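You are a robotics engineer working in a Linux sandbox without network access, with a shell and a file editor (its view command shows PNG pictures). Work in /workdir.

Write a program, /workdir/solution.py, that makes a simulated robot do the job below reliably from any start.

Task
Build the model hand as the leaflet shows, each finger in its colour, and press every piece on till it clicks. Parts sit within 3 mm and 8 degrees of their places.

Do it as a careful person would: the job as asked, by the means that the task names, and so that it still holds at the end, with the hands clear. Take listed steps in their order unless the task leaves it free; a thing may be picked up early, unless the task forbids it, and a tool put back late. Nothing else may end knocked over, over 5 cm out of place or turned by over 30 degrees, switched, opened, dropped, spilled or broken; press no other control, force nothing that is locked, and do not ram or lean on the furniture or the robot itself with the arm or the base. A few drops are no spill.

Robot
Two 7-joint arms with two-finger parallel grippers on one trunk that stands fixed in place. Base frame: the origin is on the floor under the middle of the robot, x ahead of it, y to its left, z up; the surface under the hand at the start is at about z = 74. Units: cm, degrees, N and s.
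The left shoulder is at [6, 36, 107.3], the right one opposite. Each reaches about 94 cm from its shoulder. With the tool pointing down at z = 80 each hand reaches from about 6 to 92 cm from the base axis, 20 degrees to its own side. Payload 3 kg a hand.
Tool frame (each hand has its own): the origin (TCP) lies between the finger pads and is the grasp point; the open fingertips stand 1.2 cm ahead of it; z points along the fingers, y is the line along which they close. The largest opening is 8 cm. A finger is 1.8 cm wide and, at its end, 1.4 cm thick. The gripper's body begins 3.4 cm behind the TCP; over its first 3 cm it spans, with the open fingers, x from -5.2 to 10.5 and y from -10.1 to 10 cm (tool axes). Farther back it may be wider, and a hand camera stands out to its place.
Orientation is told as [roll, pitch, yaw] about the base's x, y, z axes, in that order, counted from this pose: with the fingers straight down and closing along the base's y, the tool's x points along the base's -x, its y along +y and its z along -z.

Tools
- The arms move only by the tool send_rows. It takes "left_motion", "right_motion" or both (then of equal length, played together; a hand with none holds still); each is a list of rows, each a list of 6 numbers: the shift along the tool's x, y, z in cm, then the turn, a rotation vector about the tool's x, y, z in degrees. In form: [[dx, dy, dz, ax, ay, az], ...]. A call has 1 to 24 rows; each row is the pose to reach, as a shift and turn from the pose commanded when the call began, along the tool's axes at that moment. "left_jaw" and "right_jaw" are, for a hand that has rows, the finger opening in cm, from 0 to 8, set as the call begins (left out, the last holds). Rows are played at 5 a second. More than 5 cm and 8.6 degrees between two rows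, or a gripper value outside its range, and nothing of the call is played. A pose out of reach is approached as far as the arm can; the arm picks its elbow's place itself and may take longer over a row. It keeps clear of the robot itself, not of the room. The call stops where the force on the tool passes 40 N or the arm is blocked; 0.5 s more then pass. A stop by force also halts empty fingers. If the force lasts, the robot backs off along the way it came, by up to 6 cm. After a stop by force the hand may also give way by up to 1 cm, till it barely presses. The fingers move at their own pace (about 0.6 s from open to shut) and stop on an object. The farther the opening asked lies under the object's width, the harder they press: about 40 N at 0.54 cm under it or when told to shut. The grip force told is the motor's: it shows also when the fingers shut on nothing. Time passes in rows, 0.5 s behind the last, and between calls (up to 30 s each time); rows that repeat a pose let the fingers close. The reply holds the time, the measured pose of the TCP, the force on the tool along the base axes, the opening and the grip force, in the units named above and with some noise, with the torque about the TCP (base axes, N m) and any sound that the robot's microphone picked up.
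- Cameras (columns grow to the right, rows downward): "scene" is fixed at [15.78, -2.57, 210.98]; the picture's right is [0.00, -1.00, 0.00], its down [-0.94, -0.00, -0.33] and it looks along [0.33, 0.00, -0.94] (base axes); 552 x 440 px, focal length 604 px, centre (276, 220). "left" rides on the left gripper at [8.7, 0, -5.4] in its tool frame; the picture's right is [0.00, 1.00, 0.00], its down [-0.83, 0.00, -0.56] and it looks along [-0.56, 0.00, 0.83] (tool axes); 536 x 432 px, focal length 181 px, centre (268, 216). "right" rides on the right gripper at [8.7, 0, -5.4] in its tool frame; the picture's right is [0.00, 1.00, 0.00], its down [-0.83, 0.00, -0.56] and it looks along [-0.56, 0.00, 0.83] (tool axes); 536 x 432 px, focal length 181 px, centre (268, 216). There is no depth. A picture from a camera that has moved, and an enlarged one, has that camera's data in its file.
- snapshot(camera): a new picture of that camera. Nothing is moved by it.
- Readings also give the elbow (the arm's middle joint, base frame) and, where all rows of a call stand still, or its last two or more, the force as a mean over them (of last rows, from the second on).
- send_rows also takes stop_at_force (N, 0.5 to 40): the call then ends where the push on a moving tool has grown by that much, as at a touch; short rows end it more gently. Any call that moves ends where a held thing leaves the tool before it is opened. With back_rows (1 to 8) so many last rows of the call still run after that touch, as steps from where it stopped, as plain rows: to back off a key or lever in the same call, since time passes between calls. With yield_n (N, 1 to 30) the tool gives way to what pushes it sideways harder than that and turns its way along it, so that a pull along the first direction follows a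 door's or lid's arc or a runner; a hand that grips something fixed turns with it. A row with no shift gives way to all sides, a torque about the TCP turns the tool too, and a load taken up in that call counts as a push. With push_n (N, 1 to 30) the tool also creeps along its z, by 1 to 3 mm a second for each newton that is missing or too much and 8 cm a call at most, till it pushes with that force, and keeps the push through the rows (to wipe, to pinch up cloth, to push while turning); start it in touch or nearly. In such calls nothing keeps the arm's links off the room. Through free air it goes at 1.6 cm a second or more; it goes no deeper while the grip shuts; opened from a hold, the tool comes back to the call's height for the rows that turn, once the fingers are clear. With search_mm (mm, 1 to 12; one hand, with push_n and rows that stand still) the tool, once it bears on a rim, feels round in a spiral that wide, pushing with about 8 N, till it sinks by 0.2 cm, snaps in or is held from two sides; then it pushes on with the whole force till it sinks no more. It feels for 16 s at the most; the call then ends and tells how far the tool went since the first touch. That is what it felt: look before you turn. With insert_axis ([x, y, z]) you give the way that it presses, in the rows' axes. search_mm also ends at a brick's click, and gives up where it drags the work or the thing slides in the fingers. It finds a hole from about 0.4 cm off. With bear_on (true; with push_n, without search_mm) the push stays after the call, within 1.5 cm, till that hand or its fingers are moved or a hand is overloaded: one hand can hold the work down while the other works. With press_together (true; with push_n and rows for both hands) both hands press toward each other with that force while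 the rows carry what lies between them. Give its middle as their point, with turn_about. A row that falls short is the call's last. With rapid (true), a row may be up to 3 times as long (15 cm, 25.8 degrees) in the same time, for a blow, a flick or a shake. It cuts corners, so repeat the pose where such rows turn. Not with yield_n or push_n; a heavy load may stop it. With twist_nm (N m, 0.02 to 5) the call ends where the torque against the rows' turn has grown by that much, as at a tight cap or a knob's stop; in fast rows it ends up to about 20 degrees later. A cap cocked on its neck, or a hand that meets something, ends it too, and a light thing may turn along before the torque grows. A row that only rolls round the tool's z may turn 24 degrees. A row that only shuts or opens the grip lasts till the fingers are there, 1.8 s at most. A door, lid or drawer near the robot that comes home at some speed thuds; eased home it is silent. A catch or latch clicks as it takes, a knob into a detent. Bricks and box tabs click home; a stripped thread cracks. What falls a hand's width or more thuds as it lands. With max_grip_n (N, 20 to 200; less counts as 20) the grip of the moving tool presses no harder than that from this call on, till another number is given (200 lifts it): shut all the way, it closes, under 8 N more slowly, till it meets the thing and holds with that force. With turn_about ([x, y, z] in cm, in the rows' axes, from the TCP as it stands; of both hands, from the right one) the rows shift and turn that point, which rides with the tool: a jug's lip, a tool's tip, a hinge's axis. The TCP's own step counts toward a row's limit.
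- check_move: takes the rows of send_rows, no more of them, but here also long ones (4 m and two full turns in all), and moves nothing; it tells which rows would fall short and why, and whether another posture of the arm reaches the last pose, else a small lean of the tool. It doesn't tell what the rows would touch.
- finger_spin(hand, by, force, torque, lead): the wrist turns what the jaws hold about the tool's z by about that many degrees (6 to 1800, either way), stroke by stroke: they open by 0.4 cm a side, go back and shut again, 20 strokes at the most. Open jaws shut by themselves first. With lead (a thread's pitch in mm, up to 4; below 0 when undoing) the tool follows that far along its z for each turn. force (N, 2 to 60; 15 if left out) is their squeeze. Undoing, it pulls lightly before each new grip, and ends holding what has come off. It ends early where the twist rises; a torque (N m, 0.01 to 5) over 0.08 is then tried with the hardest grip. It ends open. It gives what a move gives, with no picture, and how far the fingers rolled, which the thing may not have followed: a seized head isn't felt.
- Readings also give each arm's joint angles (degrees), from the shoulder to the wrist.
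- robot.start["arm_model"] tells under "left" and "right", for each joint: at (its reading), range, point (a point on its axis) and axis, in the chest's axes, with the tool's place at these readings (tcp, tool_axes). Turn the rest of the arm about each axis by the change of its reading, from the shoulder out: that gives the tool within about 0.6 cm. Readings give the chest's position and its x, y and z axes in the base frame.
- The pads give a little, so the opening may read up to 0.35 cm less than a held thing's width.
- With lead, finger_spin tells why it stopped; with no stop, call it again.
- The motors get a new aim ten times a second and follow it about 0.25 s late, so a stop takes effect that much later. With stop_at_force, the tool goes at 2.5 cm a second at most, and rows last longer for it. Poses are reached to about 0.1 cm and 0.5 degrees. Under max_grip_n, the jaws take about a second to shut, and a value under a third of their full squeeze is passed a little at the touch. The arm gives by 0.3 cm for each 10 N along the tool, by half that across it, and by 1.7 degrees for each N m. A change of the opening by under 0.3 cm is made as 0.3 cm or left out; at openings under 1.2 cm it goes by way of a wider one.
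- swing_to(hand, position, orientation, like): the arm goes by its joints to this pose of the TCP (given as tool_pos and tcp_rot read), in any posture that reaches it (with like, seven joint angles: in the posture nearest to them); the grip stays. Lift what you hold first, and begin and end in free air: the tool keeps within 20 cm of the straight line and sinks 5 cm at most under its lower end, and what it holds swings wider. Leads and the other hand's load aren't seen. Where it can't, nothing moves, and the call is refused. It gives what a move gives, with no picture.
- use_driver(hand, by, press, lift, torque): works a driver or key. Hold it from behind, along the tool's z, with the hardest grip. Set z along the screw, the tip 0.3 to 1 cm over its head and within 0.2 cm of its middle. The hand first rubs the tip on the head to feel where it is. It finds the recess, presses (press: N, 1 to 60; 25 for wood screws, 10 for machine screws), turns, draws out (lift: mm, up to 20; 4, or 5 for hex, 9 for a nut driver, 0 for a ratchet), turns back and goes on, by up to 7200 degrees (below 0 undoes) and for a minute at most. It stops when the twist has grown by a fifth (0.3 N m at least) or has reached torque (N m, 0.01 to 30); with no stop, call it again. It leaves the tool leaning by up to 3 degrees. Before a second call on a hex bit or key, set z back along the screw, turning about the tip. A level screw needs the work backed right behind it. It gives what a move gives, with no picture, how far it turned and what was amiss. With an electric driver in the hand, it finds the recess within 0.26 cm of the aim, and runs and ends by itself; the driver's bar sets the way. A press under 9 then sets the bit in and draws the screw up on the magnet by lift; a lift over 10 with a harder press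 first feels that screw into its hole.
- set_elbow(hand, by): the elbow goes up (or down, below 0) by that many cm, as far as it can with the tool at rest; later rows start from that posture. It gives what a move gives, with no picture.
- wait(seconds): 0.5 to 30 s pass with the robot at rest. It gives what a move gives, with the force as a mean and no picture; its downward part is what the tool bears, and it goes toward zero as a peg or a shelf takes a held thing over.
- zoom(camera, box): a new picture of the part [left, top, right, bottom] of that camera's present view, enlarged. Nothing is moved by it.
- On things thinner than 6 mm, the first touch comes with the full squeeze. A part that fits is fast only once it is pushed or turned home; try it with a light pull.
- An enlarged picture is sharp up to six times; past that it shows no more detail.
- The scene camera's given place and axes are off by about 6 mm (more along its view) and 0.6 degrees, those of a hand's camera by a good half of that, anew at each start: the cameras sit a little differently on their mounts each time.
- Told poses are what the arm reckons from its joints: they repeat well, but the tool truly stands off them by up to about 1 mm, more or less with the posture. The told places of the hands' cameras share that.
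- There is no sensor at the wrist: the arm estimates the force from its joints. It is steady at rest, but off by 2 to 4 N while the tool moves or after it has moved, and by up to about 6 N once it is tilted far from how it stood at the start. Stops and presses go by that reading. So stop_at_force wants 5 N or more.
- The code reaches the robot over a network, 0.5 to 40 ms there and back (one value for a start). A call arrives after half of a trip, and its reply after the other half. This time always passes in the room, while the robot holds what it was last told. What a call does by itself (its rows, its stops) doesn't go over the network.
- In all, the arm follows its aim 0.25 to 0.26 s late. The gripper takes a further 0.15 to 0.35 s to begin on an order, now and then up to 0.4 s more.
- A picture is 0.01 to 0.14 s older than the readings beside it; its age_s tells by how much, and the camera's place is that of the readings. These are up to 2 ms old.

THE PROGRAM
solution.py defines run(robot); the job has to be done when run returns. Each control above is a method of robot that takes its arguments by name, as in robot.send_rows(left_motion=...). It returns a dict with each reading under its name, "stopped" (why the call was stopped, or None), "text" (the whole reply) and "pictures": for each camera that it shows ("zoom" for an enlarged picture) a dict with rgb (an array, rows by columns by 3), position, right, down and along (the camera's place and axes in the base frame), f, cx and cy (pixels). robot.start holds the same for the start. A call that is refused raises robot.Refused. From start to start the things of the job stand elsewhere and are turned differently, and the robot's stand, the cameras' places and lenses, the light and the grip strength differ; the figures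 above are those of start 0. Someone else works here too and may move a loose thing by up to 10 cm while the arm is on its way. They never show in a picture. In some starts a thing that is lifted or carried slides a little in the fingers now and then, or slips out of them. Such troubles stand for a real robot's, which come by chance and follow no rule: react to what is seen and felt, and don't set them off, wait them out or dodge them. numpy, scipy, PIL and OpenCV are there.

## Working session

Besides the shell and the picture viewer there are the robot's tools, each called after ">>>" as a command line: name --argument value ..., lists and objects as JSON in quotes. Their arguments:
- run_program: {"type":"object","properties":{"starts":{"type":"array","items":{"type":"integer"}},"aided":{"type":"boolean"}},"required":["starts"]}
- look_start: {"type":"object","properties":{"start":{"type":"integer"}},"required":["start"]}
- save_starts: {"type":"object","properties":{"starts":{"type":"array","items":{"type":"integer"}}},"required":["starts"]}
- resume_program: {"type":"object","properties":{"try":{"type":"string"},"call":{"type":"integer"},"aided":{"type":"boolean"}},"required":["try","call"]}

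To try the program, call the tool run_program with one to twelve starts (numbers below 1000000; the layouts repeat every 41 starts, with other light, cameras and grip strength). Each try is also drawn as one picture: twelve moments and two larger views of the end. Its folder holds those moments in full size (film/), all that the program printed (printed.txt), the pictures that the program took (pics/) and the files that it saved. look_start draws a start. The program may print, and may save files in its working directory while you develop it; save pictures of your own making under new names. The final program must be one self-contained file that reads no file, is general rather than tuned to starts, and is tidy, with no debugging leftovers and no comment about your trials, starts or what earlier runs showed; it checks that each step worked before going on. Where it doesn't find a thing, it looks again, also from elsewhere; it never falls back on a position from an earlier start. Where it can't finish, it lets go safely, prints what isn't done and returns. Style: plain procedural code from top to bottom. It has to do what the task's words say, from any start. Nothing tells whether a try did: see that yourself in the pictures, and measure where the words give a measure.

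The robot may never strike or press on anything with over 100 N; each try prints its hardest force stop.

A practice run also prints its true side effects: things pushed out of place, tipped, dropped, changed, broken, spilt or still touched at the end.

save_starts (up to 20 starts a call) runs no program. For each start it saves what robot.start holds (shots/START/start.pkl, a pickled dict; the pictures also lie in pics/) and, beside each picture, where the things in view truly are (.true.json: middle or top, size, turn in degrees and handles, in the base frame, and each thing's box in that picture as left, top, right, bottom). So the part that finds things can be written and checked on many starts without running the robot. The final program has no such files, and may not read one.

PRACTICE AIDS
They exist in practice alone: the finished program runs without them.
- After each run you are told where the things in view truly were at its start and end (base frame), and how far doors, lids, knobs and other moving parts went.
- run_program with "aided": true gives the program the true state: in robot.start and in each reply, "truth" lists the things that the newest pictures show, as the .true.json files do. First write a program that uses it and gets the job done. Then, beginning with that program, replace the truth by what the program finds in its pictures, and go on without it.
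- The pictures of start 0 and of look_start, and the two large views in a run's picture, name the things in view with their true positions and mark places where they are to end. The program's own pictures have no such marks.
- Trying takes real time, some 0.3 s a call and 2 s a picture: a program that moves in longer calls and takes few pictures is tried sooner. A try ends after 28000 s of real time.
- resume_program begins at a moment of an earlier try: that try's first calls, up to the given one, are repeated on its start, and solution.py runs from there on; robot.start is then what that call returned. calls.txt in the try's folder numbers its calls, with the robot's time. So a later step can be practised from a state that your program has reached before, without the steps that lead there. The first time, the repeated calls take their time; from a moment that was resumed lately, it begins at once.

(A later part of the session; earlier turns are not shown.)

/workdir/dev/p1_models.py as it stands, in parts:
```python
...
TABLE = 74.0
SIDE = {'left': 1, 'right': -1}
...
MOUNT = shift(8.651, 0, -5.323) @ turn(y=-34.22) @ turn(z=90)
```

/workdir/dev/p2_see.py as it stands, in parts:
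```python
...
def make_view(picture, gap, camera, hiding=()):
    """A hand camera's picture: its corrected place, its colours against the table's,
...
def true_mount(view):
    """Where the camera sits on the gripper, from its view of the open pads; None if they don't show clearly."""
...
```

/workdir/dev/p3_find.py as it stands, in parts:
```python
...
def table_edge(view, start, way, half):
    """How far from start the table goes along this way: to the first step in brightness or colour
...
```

```bash
cd /workdir; cat dev/p7*.py
```

```text
# ---------------------------------------------------------------- handling parts

def pick(job, name, plan):
    """Grips a part as planned and lifts it a little."""
    hand, T = plan['hand'], plan['tool']
    arm = job[hand]
    rest(job, OTHER[hand])
    jaws(job, hand, plan['opening'])
    above = 2.5 if name in PIECES else 4.5
    travel(job, hand, T, above)
    settle(job, hand, raised(T, above))
    short = feel(job, hand, T, 12)
    if short < 0.35:
        jaws(job, hand, 0)
    log('picked', name, short, arm['gap'], plan['width'])  # dbg
    if short >= 0.35 or not 1.2 < arm['gap'] < plan['width'] + 0.4:
        jaws(job, hand, plan['opening'])
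        move(job, hand, raised(arm['tool'], 5))
        raise Trouble('the fingers met something on the way down' if short >= 0.35 else 'the fingers shut without it')
    grip = np.linalg.inv(T) @ job['things'].pop(name)
    if name in PIECES:
        centre, squared = middle(name, grip), grip[:3, 2] * ((1, 0, 1) if abs(grip[1, 2]) < 0.7 else (0, 1, 0))
        grip = shift(centre[0], 0, centre[2]) @ turning(grip[:3, 2], squared) @ shift(*-centre) @ grip
    elif name == 'palm' and abs(grip[1, 1]) > 0.7:
        grip = turning(grip[:3, 1], (0, np.sign(grip[1, 1]), 0)) @ grip
        grip[1, 3] = 0
    miss = (np.linalg.inv(arm['tool']) @ T)[:3, 3]
    arm.update(load=name, grip=shift(miss[0], 0, miss[2]) @ grip, sag=0)
    move(job, hand, raised(arm['tool'], 3))
    draw_in(job, hand)


def drag_palm(job, hand):
    """Slides the lying palm to a better place, with the shut fingertips pressed on its face."""
    arm, path = job[hand], plan_drag(job, hand)
    log('drag', path and (path[0][:3, 3], path[-1][:3, 3], describe(path[0]), len(path)))  # dbg
    if path is None:
        raise Trouble('it is out of reach')
    jaws(job, hand, 0)
    travel(job, hand, path[0], 2)
    feel(job, hand, raised(path[0], -0.6), 7)
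    start = arm['tool']
    slide = [shift(*(T - path[0])[:3, 3]) @ start for T in path]
    send(job, hand, slide + slide[-1:], push_n=10, insert_axis=(-start[2, :3]).tolist())
    job['things']['palm'] = shift(*(arm['tool'] - start)[:2, 3]) @ job['things']['palm']
    move(job, hand, raised(arm['tool'], 4))


def fetch(job, name):
    """Looks at a part from close by, with the hand that is to take it, and picks it up; gives that hand."""
    looked = {}
    for _ in range(12):
        point = middle(name, job['things'][name])
        looked = {hand: seen for hand, seen in looked.items() if np.linalg.norm(seen - point) < 3}
        cost, plan = plan_grip(job, name, SIDE)
        if cost > 500:
            cost, plan = plan_grip(job, name, SIDE, 1400)
        log('plan', name, cost, plan and (plan['hand'], describe(plan['tool']), plan['opening']))  # dbg
        job['trying'] = [plan] if plan else []
        hand = plan['hand'] if plan else 'left' if point[1] > 0 else 'right'
        if hand not in looked:
            looked[hand] = point
            inspect(job, name, hand, plan['tool'] if plan else overlook(job, hand, point))
        elif name == 'palm' and cost > 500 and job['things'][name][2, 2] < 0.7:
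            drag_palm(job, hand)
            survey(job)
            looked = {}
        elif plan is None:
            raise Trouble('there is no way to grip it')
        else:
            pick(job, name, plan)
            job['trying'] = []
            return hand
    raise Trouble('it is not where it was seen')


def let_go(job, hand, pose):
    """Opens the fingers, leaving the load at this pose, and lifts them clear."""
    arm = job[hand]
    job['things'][arm['load']], arm['load'] = pose, None
    jaws(job, hand, arm['gap'] + 1.3)
    move(job, hand, raised(arm['tool'], 5))


def put_down(job, hand, T):
    """Sets the load on the table with the tool at the pose T, or higher if the load has slid down."""
    arm = job[hand]
    above = (2.5 if arm['load'] in PIECES else 4.0) + arm['sag']
    travel(job, hand, T, above)
    settle(job, hand, raised(T, above))
    for force in (8, 14):
        feel(job, hand, raised(T, -0.05 if arm['load'] in PIECES else -0.5), force)
        short = arm['tool'][2, 3] - T[2, 3]
        if short < 0.4:
            break
    if short > 2 and not arm['sag']:
        arm['sag'] = SAG
        move(job, hand, raised(arm['tool'], 3))
        raise Trouble('it meets something before it is down')
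    let_go(job, hand, raised(arm['tool'], -short) @ arm['grip'])


def set_aside(job, hand):
    """Lays what this hand holds on a free spot."""
    if job[hand]['load']:
        rest(job, OTHER[hand])
        T = plan_aside(job, hand)[1]
        log('aside', job[hand]['load'], T is not None and (T[:3, 3], describe(T)))  # dbg
        if T is None:
            raise Trouble('there is no free spot to lay it on')
        put_down(job, hand, T)


def hand_over(job, giver):
    """Passes the palm from the hand that holds its thumb to the other, which takes it by its faces.
    Gives the hand that has it then."""
    taker, arm = OTHER[giver], job[giver]
    plans = plan_handover(job, giver)
    log('handover', len(plans), plans and (plans[0][0][:3, 3], lean_and_yaw(plans[0][0]), lean_and_yaw(plans[0][1])))  # dbg
    if not plans:
        return giver
    give, take = plans[0]
    travel(job, giver, give)
    settle(job, giver, give)
    jaws(job, taker, 6)
    travel(job, taker, take @ shift(z=-7))
    settle(job, taker, take @ shift(z=-7))
    if feel(job, taker, take, 12) < 0.6:
        jaws(job, taker, 0)
    log('taken', job[taker]['gap'])  # dbg
    if not 2.0 < job[taker]['gap'] < 2.8:
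        jaws(job, taker, 6)
        move(job, taker, take @ shift(z=-8))
        raise Trouble("the other hand didn't get hold of it")
    job[taker].update(load='palm', grip=np.linalg.inv(take) @ give @ arm['grip'], sag=0)
    arm['load'] = None
    jaws(job, giver, 3.6)
    move(job, giver, arm['tool'] @ shift(z=-8))
    rest(job, giver)
    return taker


def sight_peg(job, name, view, across, radius):
    """Corrects the stand's place along a level direction across this view, by the outline round the place of a part.
    Gives the view set level with the model, or None if the model doesn't show there."""
    seat = places(np.eye(4))[name][:3, 3]
    parts = [(np.linalg.norm(part - seat, axis=1).min(), part) for parts in model_looks(job).values() for part in parts]
    spread = np.r_[0.5 * abs(across[:2]) + 0.01, 0.3, 0.01, 0.01, 0.01]
    around, close = ({'any': [part for distance, part in parts if distance < limit]} for limit in (radius, 1.3))
    quality, rough = max((fit(shift(*(off * across)) @ job['site'], around, [view], spread) for off in (0, -0.6, 0.6)),
                         key=rating)
    seen = fit(rough, close, [view], spread / 4, (0.15, 0.1, 0.1))[1]
    error = (seen - job['site'])[:3, 3]
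    keep('stand', [view], job['site'], seen, around)  # dbg
    log('sight', quality, error, (seen - rough)[:3, 3], show(with_things(job, {'stand': seen}), 'stand'))  # dbg
    if quality < 0.22 or np.linalg.norm(error) > 1.2:
        return None
    note_stand(job, shift(*(across * (across @ error))) @ job['site'])
    return dict(view, eye=view['eye'] + (job['site'] - seen)[:3, 3])


def line_up(job, hand, T):
    """Holds the part over its place and measures it against the model: across the fingers with
    this hand's camera, along them with the other's. Gives the tool pose that seats it, or None."""
    arm, other = job[hand], OTHER[hand]
    name = arm['load']
    height, half = (2.2, 7) if name in PIECES else (4.0, 13)
    point = apply(places(job['site'])[name], (0, 0, 2.3))
    if not (name in PIECES and arm['tool'][2, 3] < T[2, 3] - 3 and carry_low(job, hand, raised(T, height + 3))):
        travel(job, hand, T, height + 3)
    held = placed(arm['tool'] @ arm['grip'], SHAPES[name])
    sight_peg(job, name, look(job, hand, point - (0, 0, 3), half, held), T[:3, 1], half)
    station = plan_watch(job, other, name, T)[1]
    eye = apply(station, MOUNT[:3, 3])
    jaws(job, other, 8)
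    travel(job, other, station)
    for _ in range(3):
        move(job, hand, raised(T, height))
        fingers = placed(arm['tool'], finger_shape(arm['gap'] - 0.2, 0.1))
        near_finger = min(fingers, key=lambda part: np.linalg.norm(part.mean(0) - eye))
        view = look(job, other, point, half, [near_finger])
        view = sight_peg(job, name, view, unit(np.cross(point - eye, (0, 0, 1))), 0.75 * half)
        if view is None:
            raise Trouble('the stand has moved')
        before = arm['grip']
        measure_grip(job, hand, view, [0.4, 0.02, 0.4, 0.3, 5, 0.3])
        T = plan_seat(job, hand, name, arm['grip'], T)[1]
        if T is None or (apart(before, arm['grip'])[0] < 0.6 and apart(before, arm['grip'])[1] < 6):
            break
        travel(job, hand, T, height + 3)
    return T


def push_home(job, hand, T):
    """Lowers the held part over its peg, a little to one side after another while it bears on the peg's top,
    and pushes. True if it clicks."""
    arm = job[hand]
    clear = 1.25 if arm['load'] in PIECES else 1.75
    for along, across in ((0, 0), (0, 1), (0, -1), (1, 0), (-1, 0), (0, 2), (0, -2),
                          (1, 1.3), (-1, -1.3), (1, -1.3), (-1, 1.3)):
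        seat = shift(*(0.17 * (along * np.cross(T[:3, 1], (0, 0, 1)) + across * T[:3, 1]))) @ T
        lifted = raised(arm['tool'], max(0, T[2, 3] + clear - arm['tool'][2, 3]))
        follow(job, hand, between(arm['tool'], lifted) + between(lifted, raised(seat, clear)) + [raised(seat, clear)])
        descent = [raised(seat, height) for height in np.arange(clear - 0.2, -0.7, -0.2)]
        heard = send(job, hand, descent, stop_at_force=12)['text']
        log('lowered', along, across, (arm['tool'] - T)[:3, 3])  # dbg
        height = arm['tool'][2, 3] - T[2, 3]
        if 'snap' in heard or height < 0.65:
            break
    for force in (22, 30) if 'snap' in heard or -0.35 < height < 0.65 else ():
        heard += send(job, hand, [arm['tool']] * 8, push_n=force, insert_axis=(-T[2, :3]).tolist())['text']
        if 'snap' in heard:
            break
    log('pressed', arm['load'], describe(T), (arm['tool'] - T)[:3, 3], 'snap' in heard)  # dbg
    return 'snap' in heard


def bring_over(job, hand, T):
    """Takes a tool that bears down on a piece level to over the pose T.
    Pressing bends the arm sideways, and the model's joints have play."""
    for _ in range(2):
        miss = (T - job[hand]['tool'])[:2, 3]
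        if np.linalg.norm(miss) > 0.06:
            send(job, hand, [shift(*miss) @ job[hand]['tool']] * 2)


def press_on(job, hand, most):
    """Presses the held part into its place till it clicks; False if with this grip that takes over the most effort."""
    arm = job[hand]
    name, T = arm['load'], None
    for _ in range(2):
        cost, T = plan_seat(job, hand, name, arm['grip'], T)
        log('seat', name, cost, T is not None and describe(T))  # dbg
        T = line_up(job, hand, T) if cost < most else None
        if T is None:
            return False
        if push_home(job, hand, T):
            job['built'].append(name)
            if name in PIECES:
                bring_over(job, hand, T)
            let_go(job, hand, places(job['site'])[name])
            return True
        move(job, hand, raised(arm['tool'], 3))
    raise Trouble("it doesn't click home")


# ---------------------------------------------------------------- the job

def clear_site(job):
    """Lays aside the pieces that the finished model would cover or keep the hands from."""
    for name in PIECES:
        if name in job['things']:
            future = with_things(job, {'model': job['site']})
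            covered = clearance(apply(job['things'][name], CLOUDS[name]), job['site'], solids(STAND_BASE)) < 1
            in_the_way = covered or plan_grip(future, name, SIDE)[0] > 400
            if in_the_way and plan_grip(job, name, SIDE)[0] < (np.inf if covered else 400):
                set_aside(job, fetch(job, name))


def place_stand(job):
    """Turns the stand's thick peg toward the robot, on a site that both hands reach from all sides."""
    plan = plan_grip(job, 'stand', SIDE)[1]
    if plan is None:
        raise Trouble('there is no way to grip it')
    site = plan_site(job, plan['hand'], np.linalg.inv(plan['tool']) @ job['things']['stand'])[1]
    log('site', site is not None and site[:2, 3])  # dbg
    if site is None:
        raise Trouble('there is no free site for it')
    job['site'] = site
    clear_site(job)
    hand = fetch(job, 'stand')
    put_down(job, hand, site @ np.linalg.inv(job[hand]['grip']))
    note_stand(job, job['things']['stand'])
    clear_site(job)


def add_part(job, name):
    """Fetches a part and presses it on; if the first grip won't do for that, it is laid down and taken anew."""
    for most in (140, 250, 600, 600):
        hand = fetch(job, name)
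        if name == 'palm' and abs(job[hand]['grip'][1, 1]) < 0.7:
            hand = hand_over(job, hand)
        if press_on(job, hand, most):
            return
        set_aside(job, hand)
    raise Trouble('no grip on it will do')


def nudge(job, name, start, end):
    """Takes a finger by its tip, at the level offset start from its place, and brings it to the offset end."""
    grips = [np.linalg.inv(tool_pose((0, 0, 1.5), 0, pitch)) for pitch in (0, -25)]
    plans = [(*plan_seat(job, hand, name, grip), hand) for hand in SIDE for grip in grips]
    cost, T, hand = min(plans, key=rating)
    log('nudge', name, start, end, hand, cost, T is not None and describe(T))  # dbg
    if cost == np.inf:
        raise Trouble(f'there is no way to grip the {label(name)}')
    rest(job, OTHER[hand])
    jaws(job, hand, 3)
    travel(job, hand, shift(*start) @ T, 5)
    if feel(job, hand, shift(*start) @ T, 8) < 0.35:
        jaws(job, hand, 0)
        goal = shift(*(end - start)) @ job[hand]['tool']
        send(job, hand, [goal] * 3, push_n=10, insert_axis=(-T[2, :3]).tolist())
        bring_over(job, hand, goal)
    jaws(job, hand, 3)
    move(job, hand, raised(T, 6))


def straighten(job):
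    """Checks the finished model, and sets upright the fingers that lean in the play of their joints."""
    aims = {}
    for _ in range(4):
        leans = finger_leans(job)
        log('LEANS', list(leans.values()), 'true', true_leans(job))  # dbg
        leaning = [colour for colour in FINGERS if np.linalg.norm(leans[colour]) > 0.2]
        if not leaning:
            return
        for colour in leaning:
            start = aims.get(colour, leans[colour])
            aims[colour] = start - leans[colour]
            nudge(job, (colour, 'tip'), start, aims[colour])
    raise Trouble('a finger still leans')


def do_step(job, name):
    """One step of the leaflet. After any trouble the hands are emptied and the table is looked over again."""
    for attempt in range(10):
        try:
            if attempt or name in SHAPES and name not in job['things']:
                for hand in SIDE:
                    set_aside(job, hand)
                survey(job)
            if name == 'last check':
                straighten(job)
            elif name not in job['things']:
                raise Trouble("it doesn't show on the table")
            elif name == 'stand':
                place_stand(job)
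            elif name not in job['built']:
                add_part(job, name)
            return True
        except (Trouble, job['robot'].Refused) as trouble:
            print(f'{label(name)}: {trouble}')
            job['failed'] += job.pop('trying', [])
            log('TROUBLE', name, trouble)  # dbg
            stop_here(job)  # dbg
    return False


def run(robot):
    """Goes through the leaflet's steps, then empties the hands, takes them clear and tells what is left undone."""
    robot = recorder(robot)  # dbg
    job = {'robot': robot, 'things': {}, 'built': [], 'failed': [], 'surveys': 0}
    for hand, side in SIDE.items():
        first = robot.start['pictures'][hand]
        job[hand] = {'side': side, 'shoulder': np.add(robot.start['chest position'], (6, 36 * side, 0)), 'first': first,
                     'bias': tool_of(first)[:3, 3] - robot.start[hand + '_tool_pos'], 'load': None, 'grip': None}
        job[hand]['resting'] = limbs_at(job[hand], posture(job[hand], rest_pose(hand))[1])
    note(job, robot.start)
    # Till the table's edges are seen, the room to the left is taken to end just past the left arm's resting place.
    job['edges'] = {'left': max(52, gripper_cloud(job['left']['tool'])[:, 1].max() + 4,
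                                limbs_at(job['left'], job['left']['joints'])[:, 1].max() + 10.5)}
    job = resumed(job)  # dbg
    steps = ['stand', 'palm', *PIECES, 'last check']
    steps = steps_left(job, steps)  # dbg
    while steps and do_step(job, steps[0]):
        steps.pop(0)
        checkpoint(job, steps)  # dbg
    for action, hand in itertools.product((set_aside, rest), SIDE):
        try:
            action(job, hand)
        except (Trouble, robot.Refused) as trouble:
            print(f'{hand} hand: {trouble}')
    print('Not done: ' + ', '.join(map(label, steps)) if steps else 'The model hand is built.')
```

```bash
cd /workdir; ls runs | tail -30; ls runs/065_start838 runs/066*; cat tmp/b838.py; cat tmp/edge.py
```

```text
059_start781
059_start785
059_start788
059_start791
059_start794
059_start798
059_start800
059_start806
059_start810
059_start814
059_start819
060_start794
060_start800
061_start800
062_start800
063_start806
064_start800
065_start824
065_start827
065_start830
065_start833
065_start836
065_start838
065_start843
065_start844
065_start848
065_start850
065_start856
065_start859
066_start838
runs/065_start838:
calls.txt
film
film.png
pics
printed.txt
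solution.py

runs/066_start838:
calls.txt
film
film.png
printed.txt
solution.py
exec(open('/workdir/dev/lib.py').read())
arm={'side':1,'shoulder':np.array([6,36,107.3])}
q=np.array([-53.8, 21.5, 64.8, 141.8, -1.3, 23.1, -73.8])
T,P,A=forward(arm,q); print(T[:3,3],describe(T)); print(P); print(limbs_at(arm,q)); print('strain',strain_of(q),'best',posture(arm,T))
exec(open('/workdir/dev/lib.py').read())
import re
def pic(p):
    d=json.load(open(p[:-4]+'.json')); d['rgb']=cv2.imread(p)[:,:,::-1].copy(); return d
def te2(view, start, way, half):
    steps = np.arange(0, 30, 0.25)
    points = start + steps[:, None, None] * np.array(way) + np.arange(-half, half, 0.5)[:, None] * np.cross(way, (0, 0, 1))
    pixels = project(view, points)[0]
    strip = np.dstack([sample(view['light'], pixels), 2 * sample(view['chroma'], pixels)])
    change = np.linalg.norm(np.median(strip[4:] - strip[:-4], 1), axis=1)
    return steps,change
seen=set(); rows=[]
for d in sorted(glob.glob('/workdir/runs/0*_start*')):
    s=int(d.split('start')[1])
    if s in seen: continue
    V={}
    for h,side in SIDE.items():
        for p in sorted(glob.glob(d+f'/pics/0[0-3]?_{h}.png'))[1:]:
            q=json.load(open(p[:-4]+'.json'))
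            if np.linalg.norm(np.array(q['position'])-(57,21*side,112))<1.5:
                v=make_view(pic(p),8,{'mount':MOUNT,'table':np.zeros(2,np.float32)}); m=true_mount(v)
                V[h]=make_view(pic(p),8,{'mount':MOUNT if m is None else m,'table':np.zeros(2,np.float32)}); break
    if len(V)<2: continue
    seen.add(s); e=pickle.load(open(f'/workdir/scenes/{s%41}.pkl','rb'))['edges']
    rows.append((s,e,te2(V['right'],(40,-22,TABLE),(-1,0,0),10),te2(V['left'],(58,44,TABLE),(0,1,0),20),te2(V['right'],(58,-44,TABLE),(0,-1,0),20),
      (40-min(19,table_edge(V['right'],(40,-22,TABLE),(-1,0,0))),44+table_edge(V['left'],(52,44,TABLE),(0,1,0)),-44-table_edge(V['right'],(52,-44,TABLE),(0,-1,0)))))
pickle.dump(rows,open('/workdir/tmp/edge.pkl','wb')); print(len(rows))
for k,(key,f) in enumerate((('near',lambda e:40-e),('left',lambda e:e-44),('right',lambda e:-44-e))):
    at=[];before=[];after=[]
    for r in rows:
        st,ch=r[2+k]; t=f(r[1][key]); x=st[3:-1]
        at.append((ch[abs(x-t)<1.3].max(),r[0])); before.append((ch[x<t-1.5].max(),r[0])); after.append((ch[x>t+2].max()/at[-1][0],r[0]))
    print(key,'at',[(round(float(a),2),s) for a,s in sorted(at)[:6]],'before',[(round(float(a),2),s) for a,s in sorted(before)[-6:]],'after/at',[(round(float(a),2),s) for a,s in sorted(after)[-4:]])
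    print(' old wrong',[(r[0],float(r[5][k]),float(r[1][key])) for r in rows if abs(r[5][k]-r[1][key])>1.5])
```

```bash
cd /workdir; cat runs/065_start838/printed.txt; sed -n '575,630p' runs/065_start838/calls.txt | cut -c1-260; cat dev/p6*.py
```

```text
orange tip: the left hand didn't get there: stopped in row 1 (left hand): the arm was blocked (forearm on something outside); the commanded pose is now the measured one
orange tip: the left hand didn't get there: stopped in row 3 (left hand): the arm was blocked; the commanded pose is now the measured one
The model hand is built.
575 817.5 s send_rows
576 819.2 s send_rows
577 820.4 s send_rows
578 821.3 s send_rows
579 822.4 s send_rows
580 825.7 s check_move
581 826.6 s send_rows
582 831.9 s send_rows
583 832.8 s send_rows
584 833.8 s send_rows
585 835.5 s send_rows
586 836.6 s send_rows
587 837.8 s send_rows
588 838.2 s check_move
589 839.3 s send_rows
590 841.6 s send_rows
591 842.5 s send_rows
592 844.0 s send_rows
593 844.1 s zoom
594 844.1 s check_move
595 845.1 s send_rows
596 846.2 s send_rows
597 847.3 s send_rows
598 847.3 s zoom
599 849.2 s send_rows
600 849.3 s check_move
601 850.2 s send_rows
602 851.1 s send_rows
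603 852.2 s send_rows
604 853.1 s send_rows
605 854.9 s send_rows
606 856.0 s send_rows
607 856.9 s send_rows
608 857.7 s check_move
609 859.0 s send_rows
610 860.6 s send_rows
611 866.7 s send_rows
612 873.2 s send_rows
613 876.5 s swing_to
614 878.5 s swing_to
615 879.5 s swing_to
616 882.7 s send_rows
617 883.6 s send_rows
618 885.4 s send_rows
619 886.5 s send_rows
620 887.6 s send_rows
621 887.6 s check_move
622 891.8 s send_rows
623 893.1 s send_rows
624 893.1 s snapshot
625 893.1 s zoom
626 893.1 s zoom
627 893.1 s check_move
628 895.3 s send_rows
629 895.3 s snapshot
630 895.3 s zoom


# ---------------------------------------------------------------- looking

# For one survey after another, the camera's stations: x, distance from the middle, and slant toward the robot.
STATIONS = [((57, 21, 9), (77, 22, 0)), ((58, 30, 20), (72, 29, 0)), ((56, 12, 15), (80, 16, 0))]


def enlarged(job, hand, column, row, half):
    """A picture of the part of this hand's view that lies half a width round a pixel."""
    rows, columns = job[hand]['first']['rgb'].shape[:2]
    half = np.clip(half, 45, columns / 2) * np.array([1, rows / columns])
    centre = np.clip((column, row), half, (columns, rows) - half)
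    box = np.rint(np.r_[centre - half, centre + half]).astype(int).tolist()
    return job['robot'].zoom(camera=hand, box=box)['pictures']['zoom']


def look(job, hand, point, half, hiding=()):
    """A view of what lies within half (cm) of a point."""
    arm, lens = job[hand], job[hand]['first']
    x, y, z = apply(np.linalg.inv(arm['tool'] @ arm['camera']['mount']), point)
    picture = enlarged(job, hand, *(lens['f'] * np.array([x, y, half]) / z + (lens['cx'], lens['cy'], 0)))
    return make_view(picture, arm['gap'], arm['camera'], hiding)


def calibrate(arm, pictures):
    """Finds the camera's mount and the table's colour in it from plain pictures, the first mostly of the table."""
    nominal = {'mount': MOUNT, 'table': np.zeros(2, np.float32)}
    views = [make_view(picture, 8, nominal) for picture in pictures + [arm['first']]]
    mounts = [np.linalg.inv(MOUNT) @ mount for mount in map(true_mount, views) if mount is not None] or [np.eye(4)]
    offset = np.median([np.r_[mount[:3, 3], turn_of(mount)] for mount in mounts], 0)
    log('mount', np.array([np.r_[mount[:3, 3], turn_of(mount)] for mount in mounts]).tolist())  # dbg
    arm['camera'] = {'mount': MOUNT @ shift(*offset[:3]) @ turn(*offset[3:]),
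                     'table': np.median(views[0]['chroma'][140:250, 130:400].reshape(-1, 2), 0)}


def note_stand(job, stand):
    """Notes where the stand is, with all that is on it."""
    job['site'] = job['things']['stand'] = stand
    job['things'].update({name: places(stand)[name] for name in job['built']})


def tall_parts(job):
    """The stump and what is on it."""
    things = job['things']
    built = [part for name in job['built'] for part in placed(things[name], SHAPES[name])]
    return placed(things['stand'], STUMP) + built


def model_looks(job):
    """The parts of the model so far, in the stand's frame, by their colour."""
    shapes = {'wood': STAND_BASE, 'grey': list(STUMP[:1] if 'palm' in job['built'] else STUMP)}
    for name, T in places(np.eye(4)).items():
        if name in job['built']:
            shapes.setdefault('grey' if name == 'palm' else name[0], []).extend(placed(T, SHAPES[name]))
    return shapes


def floor_map(job, without=None):
    """The heights on which a part can lie; very high where none can."""
    under = {name: T for name, T in job['things'].items() if name not in [*PIECES, *job['built'], without]}
    return np.where(open_table(job['edges'], under['leaflet']), height_map(under), TABLE + 30)


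def survey(job):
    """Looks over the whole table with both cameras, each time from other stations, and notes where everything is."""
    stations = STATIONS[job['surveys'] % len(STATIONS)]
    job['surveys'] += 1
    wide, views = {}, []
    for hand, side in SIDE.items():
        arm, plain, tiles = job[hand], [], []
        rest(job, OTHER[hand])
        for x, y, slant in stations:
            travel(job, hand, camera_at((x, side * y, 112), 180, slant))
            jaws(job, hand, 8)
            plain.append(job['robot'].snapshot(camera=hand)['pictures'][hand])
            tiles += [enlarged(job, hand, arm['first']['cx'] + side * inward, arm['first']['cy'] - 24, 107)
                      for inward in (55, -41)]
        if 'camera' not in arm:
            calibrate(arm, plain)
        wide[hand] = [make_view(picture, 8, arm['camera']) for picture in plain]
        views += wide[hand] + [make_view(picture, 8, arm['camera']) for picture in tiles]
    keep('survey', views)  # dbg
    if job['surveys'] == 1:
        job['edges'] = {'near': 40 - min(19, table_edge(wide['right'][0], (40, -22, TABLE), (-1, 0, 0), 10)),
                        'left': 44 + max(8, table_edge(wide['left'][0], (58, 44, TABLE), (0, 1, 0), 20)),
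                        'right': -44 - table_edge(wide['right'][0], (58, -44, TABLE), (0, -1, 0), 20)}
    find_all(job, views, [wide[hand][1] for hand in SIDE])
    log('surveyed', job['edges'], show(job))  # dbg
    surveyed(job)  # dbg
    if job['surveys'] < len(STATIONS) and any(name not in job['things'] for name in ('palm', *WOODEN)):
        survey(job)


def find_all(job, views, far_views):
    """Notes the poses of the leaflet, the wooden things and the loose parts, as far as these views show them."""
    before, things = job['things'], {'leaflet': find_leaflet(far_views)}
    table = open_table(job['edges'], things['leaflet'])
    hide(views, placed(things['leaflet'], SHAPES['leaflet']))
    things.update(find_wooden(views, table))
    if 'stand' not in things:
        raise Trouble("the stand doesn't show")
    if things['stand'][:3, 0] @ before.get('stand', np.eye(4))[:3, 0] < 0:
        things['stand'] = things['stand'] @ turn(z=180)
    if not job['built']:
        things['stand'] = right_way_round(things['stand'], views)
    job['things'] = things
    note_stand(job, things['stand'])
    if 'palm' not in things:
        palm = find_palm(views, table & ~footprint(placed(things['stand'], STUMP), 0.5), floor_map(job))
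        if palm is not None:
            things['palm'] = palm
    hide(views, tall_parts(job))
    things.update(find_pieces(views, [name for name in PIECES if name not in things], floor_map(job)))
    job['things'] = {**before, **things}


def overlook(job, hand, point):
    """A tool pose over a point from which the camera shows it."""
    span = (point - job[hand]['shoulder']) * (1, 1, 0)
    return tool_pose(point - unit(span) * max(0, np.linalg.norm(span) - 76), heading(span) + 180, -34)


def viewpoint(job, hand, options, most):
    """The first of these tool poses in which the arm has room and no more than this strain,
    or else the one that comes nearest to that."""
    arm, best = job[hand], NEVER
    for pose in options:
        strain, joints = posture(arm, pose)
        if best[0] > 0 and joints is not None and strain - most < best[0]:
            room = rooms_along(job, hand, [joints] + track(arm, joints, [pose @ shift(y=y) for y in (-2, 2)])).min()
            if room > -0.5:
                best = min(best, (max(0, strain - most) + 100 * max(0, 1 - room), pose), key=rating)
    if best[1] is None:
        raise Trouble('there is no place to look from')
    return best[1]


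def close_views(job, hand, T, point, half):
    """Two enlarged views of a point, from different places over the tool pose T."""
    arm, views = job[hand], []
    rest(job, OTHER[hand])
    back = np.r_[unit((arm['shoulder'] - T[:3, 3])[:2]), 0]
    for height, aside in ((half + 3, 4), (half, -1)):
        options = [shift(*(pull * back)) @ raised(base, height + more) @ shift(y=aside * way)
                   for base in (T, overlook(job, hand, point))
                   for more in (0, 4, 10, 18) for pull in (0, 3) for way in (1, -1)]
        travel(job, hand, viewpoint(job, hand, options, min(posture(arm, T)[0], 100) + 40))
        jaws(job, hand, 8)
        views.append(look(job, hand, point, half))
    return views


def inspect(job, name, hand, T):
    """Measures a part and its neighbours from close by, over the tool pose T."""
    things = job['things']
    old = things[name]
    point = middle(name, old)
    views = close_views(job, hand, T, point, 6 if name in PIECES else 11)
    keep('inspect', views, name, dict(things))  # dbg
    for other in ('long board', 'short board', 'rack'):
        if other in things and np.linalg.norm(apply(things[other], CLOUDS[other]) - point, axis=1).min() < 5:
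            spread = [0.3, 0.3, 0.01, 0.01, 0.01, 1]
            things[other] = fit(things[other], looks(other), views, spread, (0.6, 0.4, 0.2, 0.2))[1]
    if name in PIECES:
        kin = [other for other in PIECES if other[0] == name[0] and other not in job['built']]
        hide(views, tall_parts(job))
        found = find_pieces(views, kin, floor_map(job), point)
        if name not in found and any(seen[2, 2] > 0.9 for seen in found.values()):
            # From above, a standing middle joint looks like a tip.
            found = find_pieces(views, [name], floor_map(job), point) or found
        quality = float(bool(found))
        if found and name not in found and min(found) in things:
            things[name] = things[min(found)]
        elif name not in found:
            del things[name]
        things.update(found)
    elif name == 'palm':
        upright = shift(*apply(old, (0, 0, 8))[:2], TABLE + 0.3) @ turn(z=heading(old[:3, 0]))
        ways = np.eye(4), turn(z=180), shift(-3.4) @ turn(z=180)
        guesses = [T @ way for T in (old, upright) for way in ways] if old[2, 2] > 0.7 else [old]
        quality, seen = max((fit(T, looks(name), views, [1, 1, 0.5, 6, 6, 6], (1.0, 0.7, 0.5, 0.3, 0.2, 0.1, 0.1))
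                             for T in guesses), key=rating)
        things[name] = grounded(name, seen, floor_map(job, name), views)
    else:
        quality, seen = fit(old, model_looks(job), views, ON_TABLE, (1.0, 0.7, 0.5, 0.3, 0.2, 0.1, 0.1))
        things[name] = right_way_round(seen, views)
    log('inspected', name, quality, name in things and np.array(apart(old, things[name])), show(job, name))  # dbg
    if quality < 0.35 and name == 'palm':
        del things[name]
    if quality < 0.35 or name not in things:
        raise Trouble('it is not where it was seen')


def finger_leans(job):
    """How far each finger's tip stands off its place, by the line from knuckle to tip in views from either side."""
    things, sights = job['things'], {colour: [] for colour in FINGERS}
    point = apply(things['palm'], (0, 0, 12.6))
    for hand, side in SIDE.items():
        rest(job, OTHER[hand])
        options = [camera_at(point + apply(turn(z=side * bearing), (distance, 0, 3)), side * bearing + 180 + off, 62)
                   for distance in (24, 20) for bearing in (55, 48, 62) for off in (0, -8, 8)]
        travel(job, hand, viewpoint(job, hand, options, 40))
        jaws(job, hand, 8)
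        view = look(job, hand, point, 9)
        keep('model', [view], job['site'], hand)  # dbg
        for colour in FINGERS:
            across = unit(np.cross(things[colour, 'tip'][:3, 3] - view['eye'], (0, 0, 1)))
            spread, offsets = np.r_[2 * abs(across[:2]) + 0.01, 1, 0.01, 0.01, 0.01], []
            for name in ((colour, 'knuckle'), (colour, 'tip')):
                quality, T = fit(things[name], looks(name), [view], spread)
                log('lean', name, quality)  # dbg
                if quality < 0.25:
                    raise Trouble(f"the {label(name)} doesn't show in its place")
                offsets.append(across @ (T - things[name])[:3, 3])
            sights[colour].append((across[:2], 4 / 3 * (offsets[1] - offsets[0])))
    return {colour: np.linalg.solve(*zip(*pairs)) for colour, pairs in sights.items()}


def measure_grip(job, hand, view, spread):
    """Corrects the pose of the held part in the fingers from a view of it."""
    arm = job[hand]
    shapes = looks(arm['load'])
    colour_scores(view, *shapes)
    local = dict(view, eye=apply(np.linalg.inv(arm['tool']), view['eye']), axes=view['axes'] @ arm['tool'][:3, :3])
    found = [fit(arm['grip'], shapes, [local], spread)]
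    if found[0][0] < 0.6:
        shapes = {'any': SHAPES['palm']} if arm['load'] == 'palm' else shapes
        found += [fit(shift(x, 0, z) @ turn(y=angle) @ arm['grip'], shapes, [local], 2 * np.array(spread),
                      (1.0, 0.8, 0.5, 0.3, 0.2, 0.1, 0.1))
                  for x, z in ((0, 0), (0.6, 0), (-0.6, 0), (0, 0.6), (0, -0.6)) for angle in (0, -20, 20)]
    quality, grip = max([found[0]] + [(quality - 0.1, grip) for quality, grip in found[1:]], key=rating)
    keep('grip', [local], arm['load'], arm['grip'], grip)  # dbg
    log('grip', arm['load'], quality, len(found), (grip - arm['grip'])[:3, 3], turn_of(grip @ np.linalg.inv(arm['grip'])), show({'things': {arm['load']: arm['tool'] @ grip}}))  # dbg
    if quality < 0.3:
        raise Trouble("it doesn't show in the fingers as it should")
    arm['grip'] = grip
```

```bash
cd /workdir; cat runs/066_start838/printed.txt | cut -c1-900; cat runs/066_start838/solution.py | head -30; python tmp/b838.py; python - <<'E'
import pickle
for L in range(41):
    print(L, pickle.load(open(f'/workdir/scenes/{L}.pkl','rb'))['edges'])
E
```

```text
time: 860.6
left_tool_pos: [54.1, 21.4, 88.77]
left_tcp_rot: [0.4, -19.6, -83.5]
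left_wrist_force: [0.2, 1.3, 0.6]
left_ft_torque: [-0.08, 0.24, -0.11]
left_finger_gap: 1.55
left_gripper_force: 39.3
left_joint angles: [-53.8, 21.5, 64.8, 141.8, -1.3, 23.1, -73.8]
left_elbow: [20.82, 43.62, 135.41]
right_tool_pos: [53.92, -33.99, 106.99]
right_tcp_rot: [-0.2, -0.2, 109.7]
right_wrist_force: [-1.6, -1.0, 0.0]
right_ft_torque: [0.05, 0.12, -0.14]
right_finger_gap: 2.86
right_gripper_force: 0.2
right_joint angles: [-21.6, -12.6, 22.9, 131.7, 5.8, 59.9, -111.8]
right_elbow: [7.71, -33.2, 139.8]
left joints allow a turn about the tool's z of: [180.0, -210.0]
the left forearm leant on something, up to 50 N
chest position: [0.01, -0.07, 107.29]
chest axes: [[1.0, 0.0, -0.0001], [0.0, 1.0, 0.0006], [0.0001, -0.0006, 1.0]]
hardest press of base, trunk or arm so far: 31 N
stops so far: 1
stopped in row 1 (left hand): the arm was blocked (forearm on something outside); the commanded pose is now the measured one
def run(robot):
    print(robot.start['text'])
[54.07 21.45 88.74] (-83, 20)
[[  6.    36.   107.3 ]
 [  6.    36.   107.3 ]
 [ 12.84  45.35 136.7 ]
 [ 20.79  43.57 135.41]
 [ 44.51  29.67 107.37]
 [ 44.51  29.67 107.37]
 [ 53.17  28.35 108.23]]
[[ 20.79  43.57 135.41]
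 [ 23.76  41.84 131.91]
 [ 26.72  40.1  128.4 ]
 [ 29.69  38.36 124.9 ]
 [ 32.65  36.62 121.39]
 [ 35.62  34.88 117.88]
 [ 38.58  33.14 114.38]
 [ 41.55  31.41 110.87]
 [ 44.51  29.67 107.37]
 [ 32.22  34.29 122.19]
 [ 34.84  30.69 119.33]
 [ 37.54  27.56 116.31]
 [ 40.33  24.89 113.12]
 [ 43.21  22.69 109.78]
 [ 21.41  47.3  134.09]
 [ 20.18  39.85 136.74]
 [ 53.05  29.28 110.87]
 [ 53.24  27.78 106.63]]
strain 93.04728432139619 best (np.float64(8.403848773261334), array([   7.11,    9.  ,    7.8 ,  139.69,   37.06,   28.86, -101.  ]))
0 {'near': np.float64(21.5), 'left': np.float64(57.75), 'right': np.float64(-61.75)}
1 {'near': np.float64(26.75), 'left': np.float64(63.25), 'right': np.float64(-57.0)}
2 {'near': 26.5, 'left': 53.5, 'right': -66.5}
3 {'near': np.float64(26.5), 'left': np.float64(58.5), 'right': np.float64(-61.75)}
4 {'near': 26.5, 'left': 53.5, 'right': -66.75}
5 {'near': np.float64(27.0), 'left': np.float64(53.0), 'right': np.float64(-67.0)}
6 {'near': np.float64(26.5), 'left': np.float64(58.25), 'right': np.float64(-61.5)}
7 {'near': np.float64(21.5), 'left': np.float64(58.0), 'right': np.float64(-61.75)}
8 {'near': np.float64(21.5), 'left': np.float64(57.75), 'right': np.float64(-61.5)}
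9 {'near': np.float64(26.75), 'left': np.float64(53.25), 'right': np.float64(-67.5)}
10 {'near': np.float64(26.75), 'left': np.float64(64.0), 'right': np.float64(-57.0)}
11 {'near': np.float64(21.75), 'left': np.float64(58.25), 'right': np.float64(-62.0)}
12 {'near': np.float64(26.25), 'left': np.float64(58.25), 'right': np.float64(-61.5)}
13 {'near': np.float64(26.5), 'left': np.float64(63.25), 'right': np.float64(-57.0)}
14 {'near': np.float64(31.75), 'left': np.float64(53.25), 'right': np.float64(-66.25)}
15 {'near': np.float64(26.75), 'left': np.float64(53.25), 'right': np.float64(-67.5)}
16 {'near': np.float64(22.25), 'left': np.float64(53.5), 'right': np.float64(-67.0)}
17 {'near': 21, 'left': np.float64(58.0), 'right': np.float64(-62.0)}
18 {'near': np.float64(26.75), 'left': np.float64(53.5), 'right': np.float64(-67.0)}
19 {'near': np.float64(26.5), 'left': np.float64(53.25), 'right': np.float64(-66.75)}
20 {'near': np.float64(21.25), 'left': np.float64(58.0), 'right': np.float64(-62.25)}
21 {'near': np.float64(26.5), 'left': np.float64(63.0), 'right': np.float64(-57.0)}
22 {'near': np.float64(26.75), 'left': np.float64(53.25), 'right': np.float64(-67.0)}
23 {'near': np.float64(21.25), 'left': np.float64(58.5), 'right': np.float64(-62.5)}
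24 {'near': np.float64(21.5), 'left': np.float64(68.25), 'right': np.float64(-52.0)}
25 {'near': 21, 'left': np.float64(53.25), 'right': np.float64(-66.75)}
26 {'near': np.float64(21.5), 'left': np.float64(63.0), 'right': np.float64(-56.75)}
27 {'near': np.float64(26.75), 'left': np.float64(53.5), 'right': np.float64(-67.25)}
28 {'near': np.float64(26.5), 'left': np.float64(53.5), 'right': np.float64(-67.25)}
29 {'near': np.float64(26.5), 'left': np.float64(53.5), 'right': np.float64(-66.75)}
30 {'near': np.float64(21.75), 'left': np.float64(58.75), 'right': np.float64(-61.75)}
31 {'near': np.float64(21.5), 'left': np.float64(63.0), 'right': np.float64(-57.0)}
32 {'near': np.float64(26.75), 'left': np.float64(58.25), 'right': np.float64(-62.25)}
33 {'near': np.float64(26.75), 'left': np.float64(63.0), 'right': np.float64(-57.0)}
34 {'near': np.float64(26.25), 'left': np.float64(53.25), 'right': np.float64(-67.25)}
35 {'near': np.float64(27.0), 'left': np.float64(68.5), 'right': np.float64(-51.75)}
36 {'near': 21.5, 'left': 53.25, 'right': -67.5}
37 {'near': 21, 'left': np.float64(58.25), 'right': np.float64(-62.0)}
38 {'near': np.float64(21.75), 'left': np.float64(53.25), 'right': np.float64(-67.0)}
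39 {'near': np.float64(21.25), 'left': np.float64(53.25), 'right': np.float64(-67.0)}
40 {'near': np.float64(26.25), 'left': np.float64(53.0), 'right': np.float64(-66.75)}
```

```bash
cd /workdir; cat > tmp/e838.py <<'E'
exec(open('/workdir/dev/lib.py').read())
def pic(p):
    d=json.load(open(p[:-4]+'.json')); d['rgb']=cv2.imread(p)[:,:,::-1].copy(); return d
for d in sorted(glob.glob('/workdir/runs/065_start*')):
    s=int(d.split('start')[1])
    V={}
    for h,side in SIDE.items():
        for p in sorted(glob.glob(d+f'/pics/0[0-3]?_{h}.png'))[1:]:
            q=json.load(open(p[:-4]+'.json'))
            if np.linalg.norm(np.array(q['position'])-(57,21*side,112))<1.5:
                v=make_view(pic(p),8,{'mount':MOUNT,'table':np.zeros(2,np.float32)}); m=true_mount(v)
                V[h]=make_view(pic(p),8,{'mount':MOUNT if m is None else m,'table':np.zeros(2,np.float32)}); break
    if 'left' not in V: print(s,'none'); continue
    e=pickle.load(open(f'/workdir/scenes/{s%41}.pkl','rb'))['edges']
    print(s, 44+max(8,table_edge(V['left'],(58,44,TABLE),(0,1,0),20)), e)
E
python tmp/e838.py; ls runs/065_start838/film; ls runs/065_start838/pics | tail -30
```

```text
824 53.25 {'near': 26.5, 'left': 53.5, 'right': -66.75}
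827 58.0 {'near': np.float64(21.5), 'left': np.float64(58.0), 'right': np.float64(-61.75)}
830 63.25 {'near': np.float64(26.75), 'left': np.float64(64.0), 'right': np.float64(-57.0)}
833 63.25 {'near': np.float64(26.5), 'left': np.float64(63.25), 'right': np.float64(-57.0)}
836 53.0 {'near': np.float64(22.25), 'left': np.float64(53.5), 'right': np.float64(-67.0)}
838 53.25 {'near': np.float64(26.75), 'left': np.float64(53.5), 'right': np.float64(-67.0)}
843 58.25 {'near': np.float64(21.25), 'left': np.float64(58.5), 'right': np.float64(-62.5)}
844 68.0 {'near': np.float64(21.5), 'left': np.float64(68.25), 'right': np.float64(-52.0)}
848 53.5 {'near': np.float64(26.5), 'left': np.float64(53.5), 'right': np.float64(-67.25)}
850 58.75 {'near': np.float64(21.75), 'left': np.float64(58.75), 'right': np.float64(-61.75)}
856 53.5 {'near': 21.5, 'left': 53.25, 'right': -67.5}
859 53.25 {'near': np.float64(21.25), 'left': np.float64(53.25), 'right': np.float64(-67.0)}
00_0s.png
01_46s.png
02_103s.png
03_149s.png
04_211s.png
05_295s.png
06_370s.png
07_515s.png
08_714s.png
09_878s.png
10_1028s.png
11_1154s.png
741_zoom.json
741_zoom.png
753_zoom.json
753_zoom.png
758_zoom.json
758_zoom.png
772_zoom.json
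772_zoom.png
775_zoom.json
775_zoom.png
790_zoom.json
790_zoom.png
795_zoom.json
795_zoom.png
810_zoom.json
810_zoom.png
814_zoom.json
814_zoom.png
832_zoom.json
832_zoom.png
835_zoom.json
835_zoom.png
847_zoom.json
847_zoom.png
851_zoom.json
851_zoom.png
866_zoom.json
866_zoom.png
871_zoom.json
871_zoom.png
```

```bash
cd /workdir; grep -l "^send\| send " runs/*/printed.txt | wc -l; f=$(grep -l "send" runs/*/printed.txt | tail -1); echo $f; head -c 1500 $f; cat dev/lib.py; ls runs | grep -c .; cat tmp/kin.py | head -40
```

```text
0

import glob,pickle,sys,time,json,os
def log(*a): LOG.append(a)
LOG=[]
src=''.join(open(f).read() for f in sorted(glob.glob(os.environ.get('SRC','/workdir/dev')+'/p[0-9]_*.py')))
exec(compile(src,'sol','exec'),globals())
np.set_printoptions(precision=2,suppress=True,linewidth=170)
def rd_pose(S_,h):
    T=np.eye(4); T[:3,:3]=Rotation.from_euler('xyz',S_[h+'_tcp_rot'],degrees=True).as_matrix(); T=T@DOWN; T[:3,3]=S_[h+'_tool_pos']; return T
def tname(n):
    w=n.split(); return {'wrist':'stand','printed':'palm'}.get(w[0]) or (w[0],'knuckle' if w[1]=='knuckle' else 'tip' if w[2]=='tip' else 'middle')
def true_piece(t):
    n=tname(t['name']); L=PIECES[n][1]+(PEG if PIECES[n][2] else 0)
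    return shift(*t['centre'])@turn(z=t['yaw']-90)@turn(y=t['tilt'])@shift(z=-L/2)
def draw(view,rgb,items,col=(255,0,255)):
    im=np.ascontiguousarray(rgb[:,:,::-1]).copy()
    for parts in items:
        P,_=outline(view,parts,600)
        if len(P):
            for u in project(view,P)[0]:
                if abs(u).max()<2000: cv2.circle(im,(int(round(u[0])),int(round(u[1]))),0,col,-1)
    return im
def mont(ims,cols,out='tmp/a.png',sc=1):
    ims=[cv2.resize(i,None,fx=sc,fy=sc,interpolation=cv2.INTER_AREA) if sc!=1 else i for i in ims]
    while len(ims)%cols: ims.append(ims[0]*0)
    cv2.imwrite('/workdir/'+out,np.vstack([np.hstack(ims[i:i+cols]) for i in range(0,len(ims),cols)]))
def survey_views(s):
    D=pickle.load(open(f'/workdir/runs/014_start{s}/survey.pkl','rb')); cams={}; views=[]
    for h,S_,ps in D['views']:
        if h not in cams:
            v=make_view(ps[0],8,{'mount':MOUNT,'table':np.zeros(2,np.float32)})
            cams[h]={'mount':true_mount(v),'table':np.median(v['chroma'][140:250,130:400].reshape(-1,2),0)}
        for p in ps:
            v=make_view(p,8,cams[h]); v['rgb']=p['rgb']; views.append(v)
    return D,cams,views
def rectify(v,T,xr,yr,s):
    X,Y=np.meshgrid(np.arange(xr[0]*s,xr[1]*s)/s,np.arange(yr[1]*s,yr[0]*s,-1)/s)
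    im=sample(np.ascontiguousarray(v['rgb'][:,:,::-1]),project(v,apply(T,np.dstack([X,Y,0*X])))[0])
    for x in range(int(np.ceil(xr[0])),int(xr[1])+1):
        for y in range(int(np.ceil(yr[0])),int(yr[1])+1):
            cv2.circle(im,(int((x-xr[0])*s),int((yr[1]-y)*s)),1 if x%5==0 and y%5==0 else 0,(255,255,0),-1)
    return im
def report(things,truth):
    """errors against the truth list"""
    out=[];worst=0
    for n,t in truth.items():
        k=tname(n)
        if k not in things: out.append(f'MISSING {k}'); continue
        T=things[k]
        if k=='stand': e=T[:2,3]-t['centre'][:2]; out.append('stand %s %.1f'%(e,wrap(heading(T[:,0])-t['yaw'])))
        elif k=='palm': e=apply(T,(-1.7,0,4.75))-t['centre']; out.append('palm %s yaw %.1f tilt %.1f/%d'%(e,wrap(heading(T[:,0])-t['yaw']),np.degrees(np.arccos(T[2,2])),t['tilt']))
        else:
            L=PIECES[k][1]+(PEG if PIECES[k][2] else 0); e=apply(T,(0,0,L/2))-t['centre']; a=np.degrees(np.arccos(np.clip(T[:3,2]@true_piece(t)[:3,2],-1,1)))
            if np.linalg.norm(e)>0.55 or a>10: out.append('%s %s %s a%.0f t%d/%d'%(*k,e,a,np.degrees(np.arccos(T[2,2])),t['tilt']))
    return ' | '.join(out)

def offline_job(s):
    th,edges=pickle.load(open(f'/workdir/tmp/things{s}.pkl','rb')); S_=pickle.load(open(f'/workdir/shots/{s}/start.pkl','rb'))

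    job={'things':th,'edges':edges,'built':[],'failed':[]}
    for h in SIDE: job[h]={'side':SIDE[h],'shoulder':np.array(S_['chest position'])+(6,36*SIDE[h],0),'tool':tool_pose((42,34*SIDE[h],115),0),'load':None,'grip':None,'gap':1.7}
    return job
def short(n): return n if isinstance(n,str) else n[0][0]+n[1][0]
def describe(T):
    """yaw, pitch of a tool pose"""
    yaw=heading(T[:3,1])-90; f=apply(turn(z=yaw),(1,0,0)); return int(round(wrap(yaw))),int(round(np.degrees(np.arctan2(T[:3,2]@f,-T[2,2]))))
def kept(path):
    small,rest_,truth=pickle.load(open(path if path.startswith('/') else '/workdir/runs/'+path,'rb')); views=[]
    for v in small:
        rgb=cv2.imdecode(v['rgb'],1); colour=np.log(cv2.GaussianBlur(rgb.astype(np.float32),(0,0),0.8)+6)
        views.append(dict(v,rgb=rgb,open=cv2.imdecode(v['open'],0).astype(np.float32),light=colour.mean(2),chroma=colour[...,[0,2]]-colour[...,[1]]-v['table'],scores={}))
    return views,rest_,truth
def over(v,*items):
    """items: (parts, bgr)"""
    im=v['rgb']
    for parts,col in items: im=draw(v,im,[parts],col)[:,:,::-1]
    return np.ascontiguousarray(im[:,:,::-1])
227
import numpy as np, pickle
from scipy.spatial.transform import Rotation as Rot
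def fk_poe(m,q):
    R=np.eye(3);t=np.zeros(3);pts=[];axs=[]
    for i in range(7):
        a=np.array(m['axis'][i]);a/=np.linalg.norm(a);p=np.array(m['point'][i])
        pts.append(R@p+t);axs.append(R@a)
        r=Rot.from_rotvec(a*np.radians(q[i]-m['at'][i])).as_matrix()
        t=R@(p-r@p)+t;R=R@r
    return R@np.array(m['tcp'])+t,R@np.array(m['tool_axes']).T,np.array(pts),np.array(axs)
if __name__=='__main__':
    np.set_printoptions(precision=3,suppress=True)
    for s in (0,5):
      d=pickle.load(open(f'shots/{s}/start.pkl','rb'))
      for h in ('left','right'):
        p,R,pts,axs=fk_poe(d['arm_model'][h],np.zeros(7)); print(h,p);print(R);print(np.c_[pts,axs])
```

```bash
cd /workdir; ls runs/065_start838/pics | sed -n '1,400p' | tr '\n' ' ' | grep -o '[56][0-9][0-9]_[a-z]*.json' | tr '\n' ' '; for f in runs/065_start838/pics/59*.json runs/065_start838/pics/6[0-3]*.json; do echo $f; cat $f; echo; done | cut -c1-400
```

```text
500_zoom.json 505_zoom.json 522_zoom.json 525_zoom.json 537_zoom.json 542_zoom.json 555_zoom.json 558_zoom.json 579_zoom.json 582_zoom.json 594_zoom.json 599_zoom.json 612_zoom.json 617_zoom.json 642_zoom.json 647_zoom.json 674_left.json 675_zoom.json 676_zoom.json 679_left.json 680_zoom.json 681_zoom.json 687_right.json 688_zoom.json 689_zoom.json 692_right.json 693_zoom.json 694_zoom.json 699_zoom.json runs/065_start838/pics/594_zoom.json
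{"position": [61.76, 0.33, 93.46], "right": [-0.0013, -1.0, 0.0021], "down": [-0.0113, 0.0021, 0.9999], "along": [-0.9999, 0.0013, -0.0113], "f": 375.0, "cx": 275.2, "cy": 343.1, "age_s": 0.023}
runs/065_start838/pics/599_zoom.json
{"position": [48.48, 27.22, 96.94], "right": [0.9928, 0.1192, -0.002], "down": [0.0577, -0.4656, 0.8832], "along": [0.1043, -0.877, -0.4692], "f": 972.4, "cx": 262.6, "cy": -153.8, "age_s": 0.032}
runs/065_start838/pics/612_zoom.json
{"position": [81.61, 6.88, 93.91], "right": [-0.3441, -0.9389, -0.0007], "down": [-0.9389, 0.3441, -0.0117], "along": [0.0112, -0.0034, -0.9999], "f": 816.3, "cx": 72.2, "cy": 0.0, "age_s": 0.047}
runs/065_start838/pics/617_zoom.json
{"position": [80.61, 4.09, 91.01], "right": [-0.34, -0.9404, -0.0007], "down": [-0.9403, 0.34, -0.0125], "along": [0.012, -0.0036, -0.9999], "f": 687.4, "cx": 205.5, "cy": 0.0, "age_s": 0.05}
```

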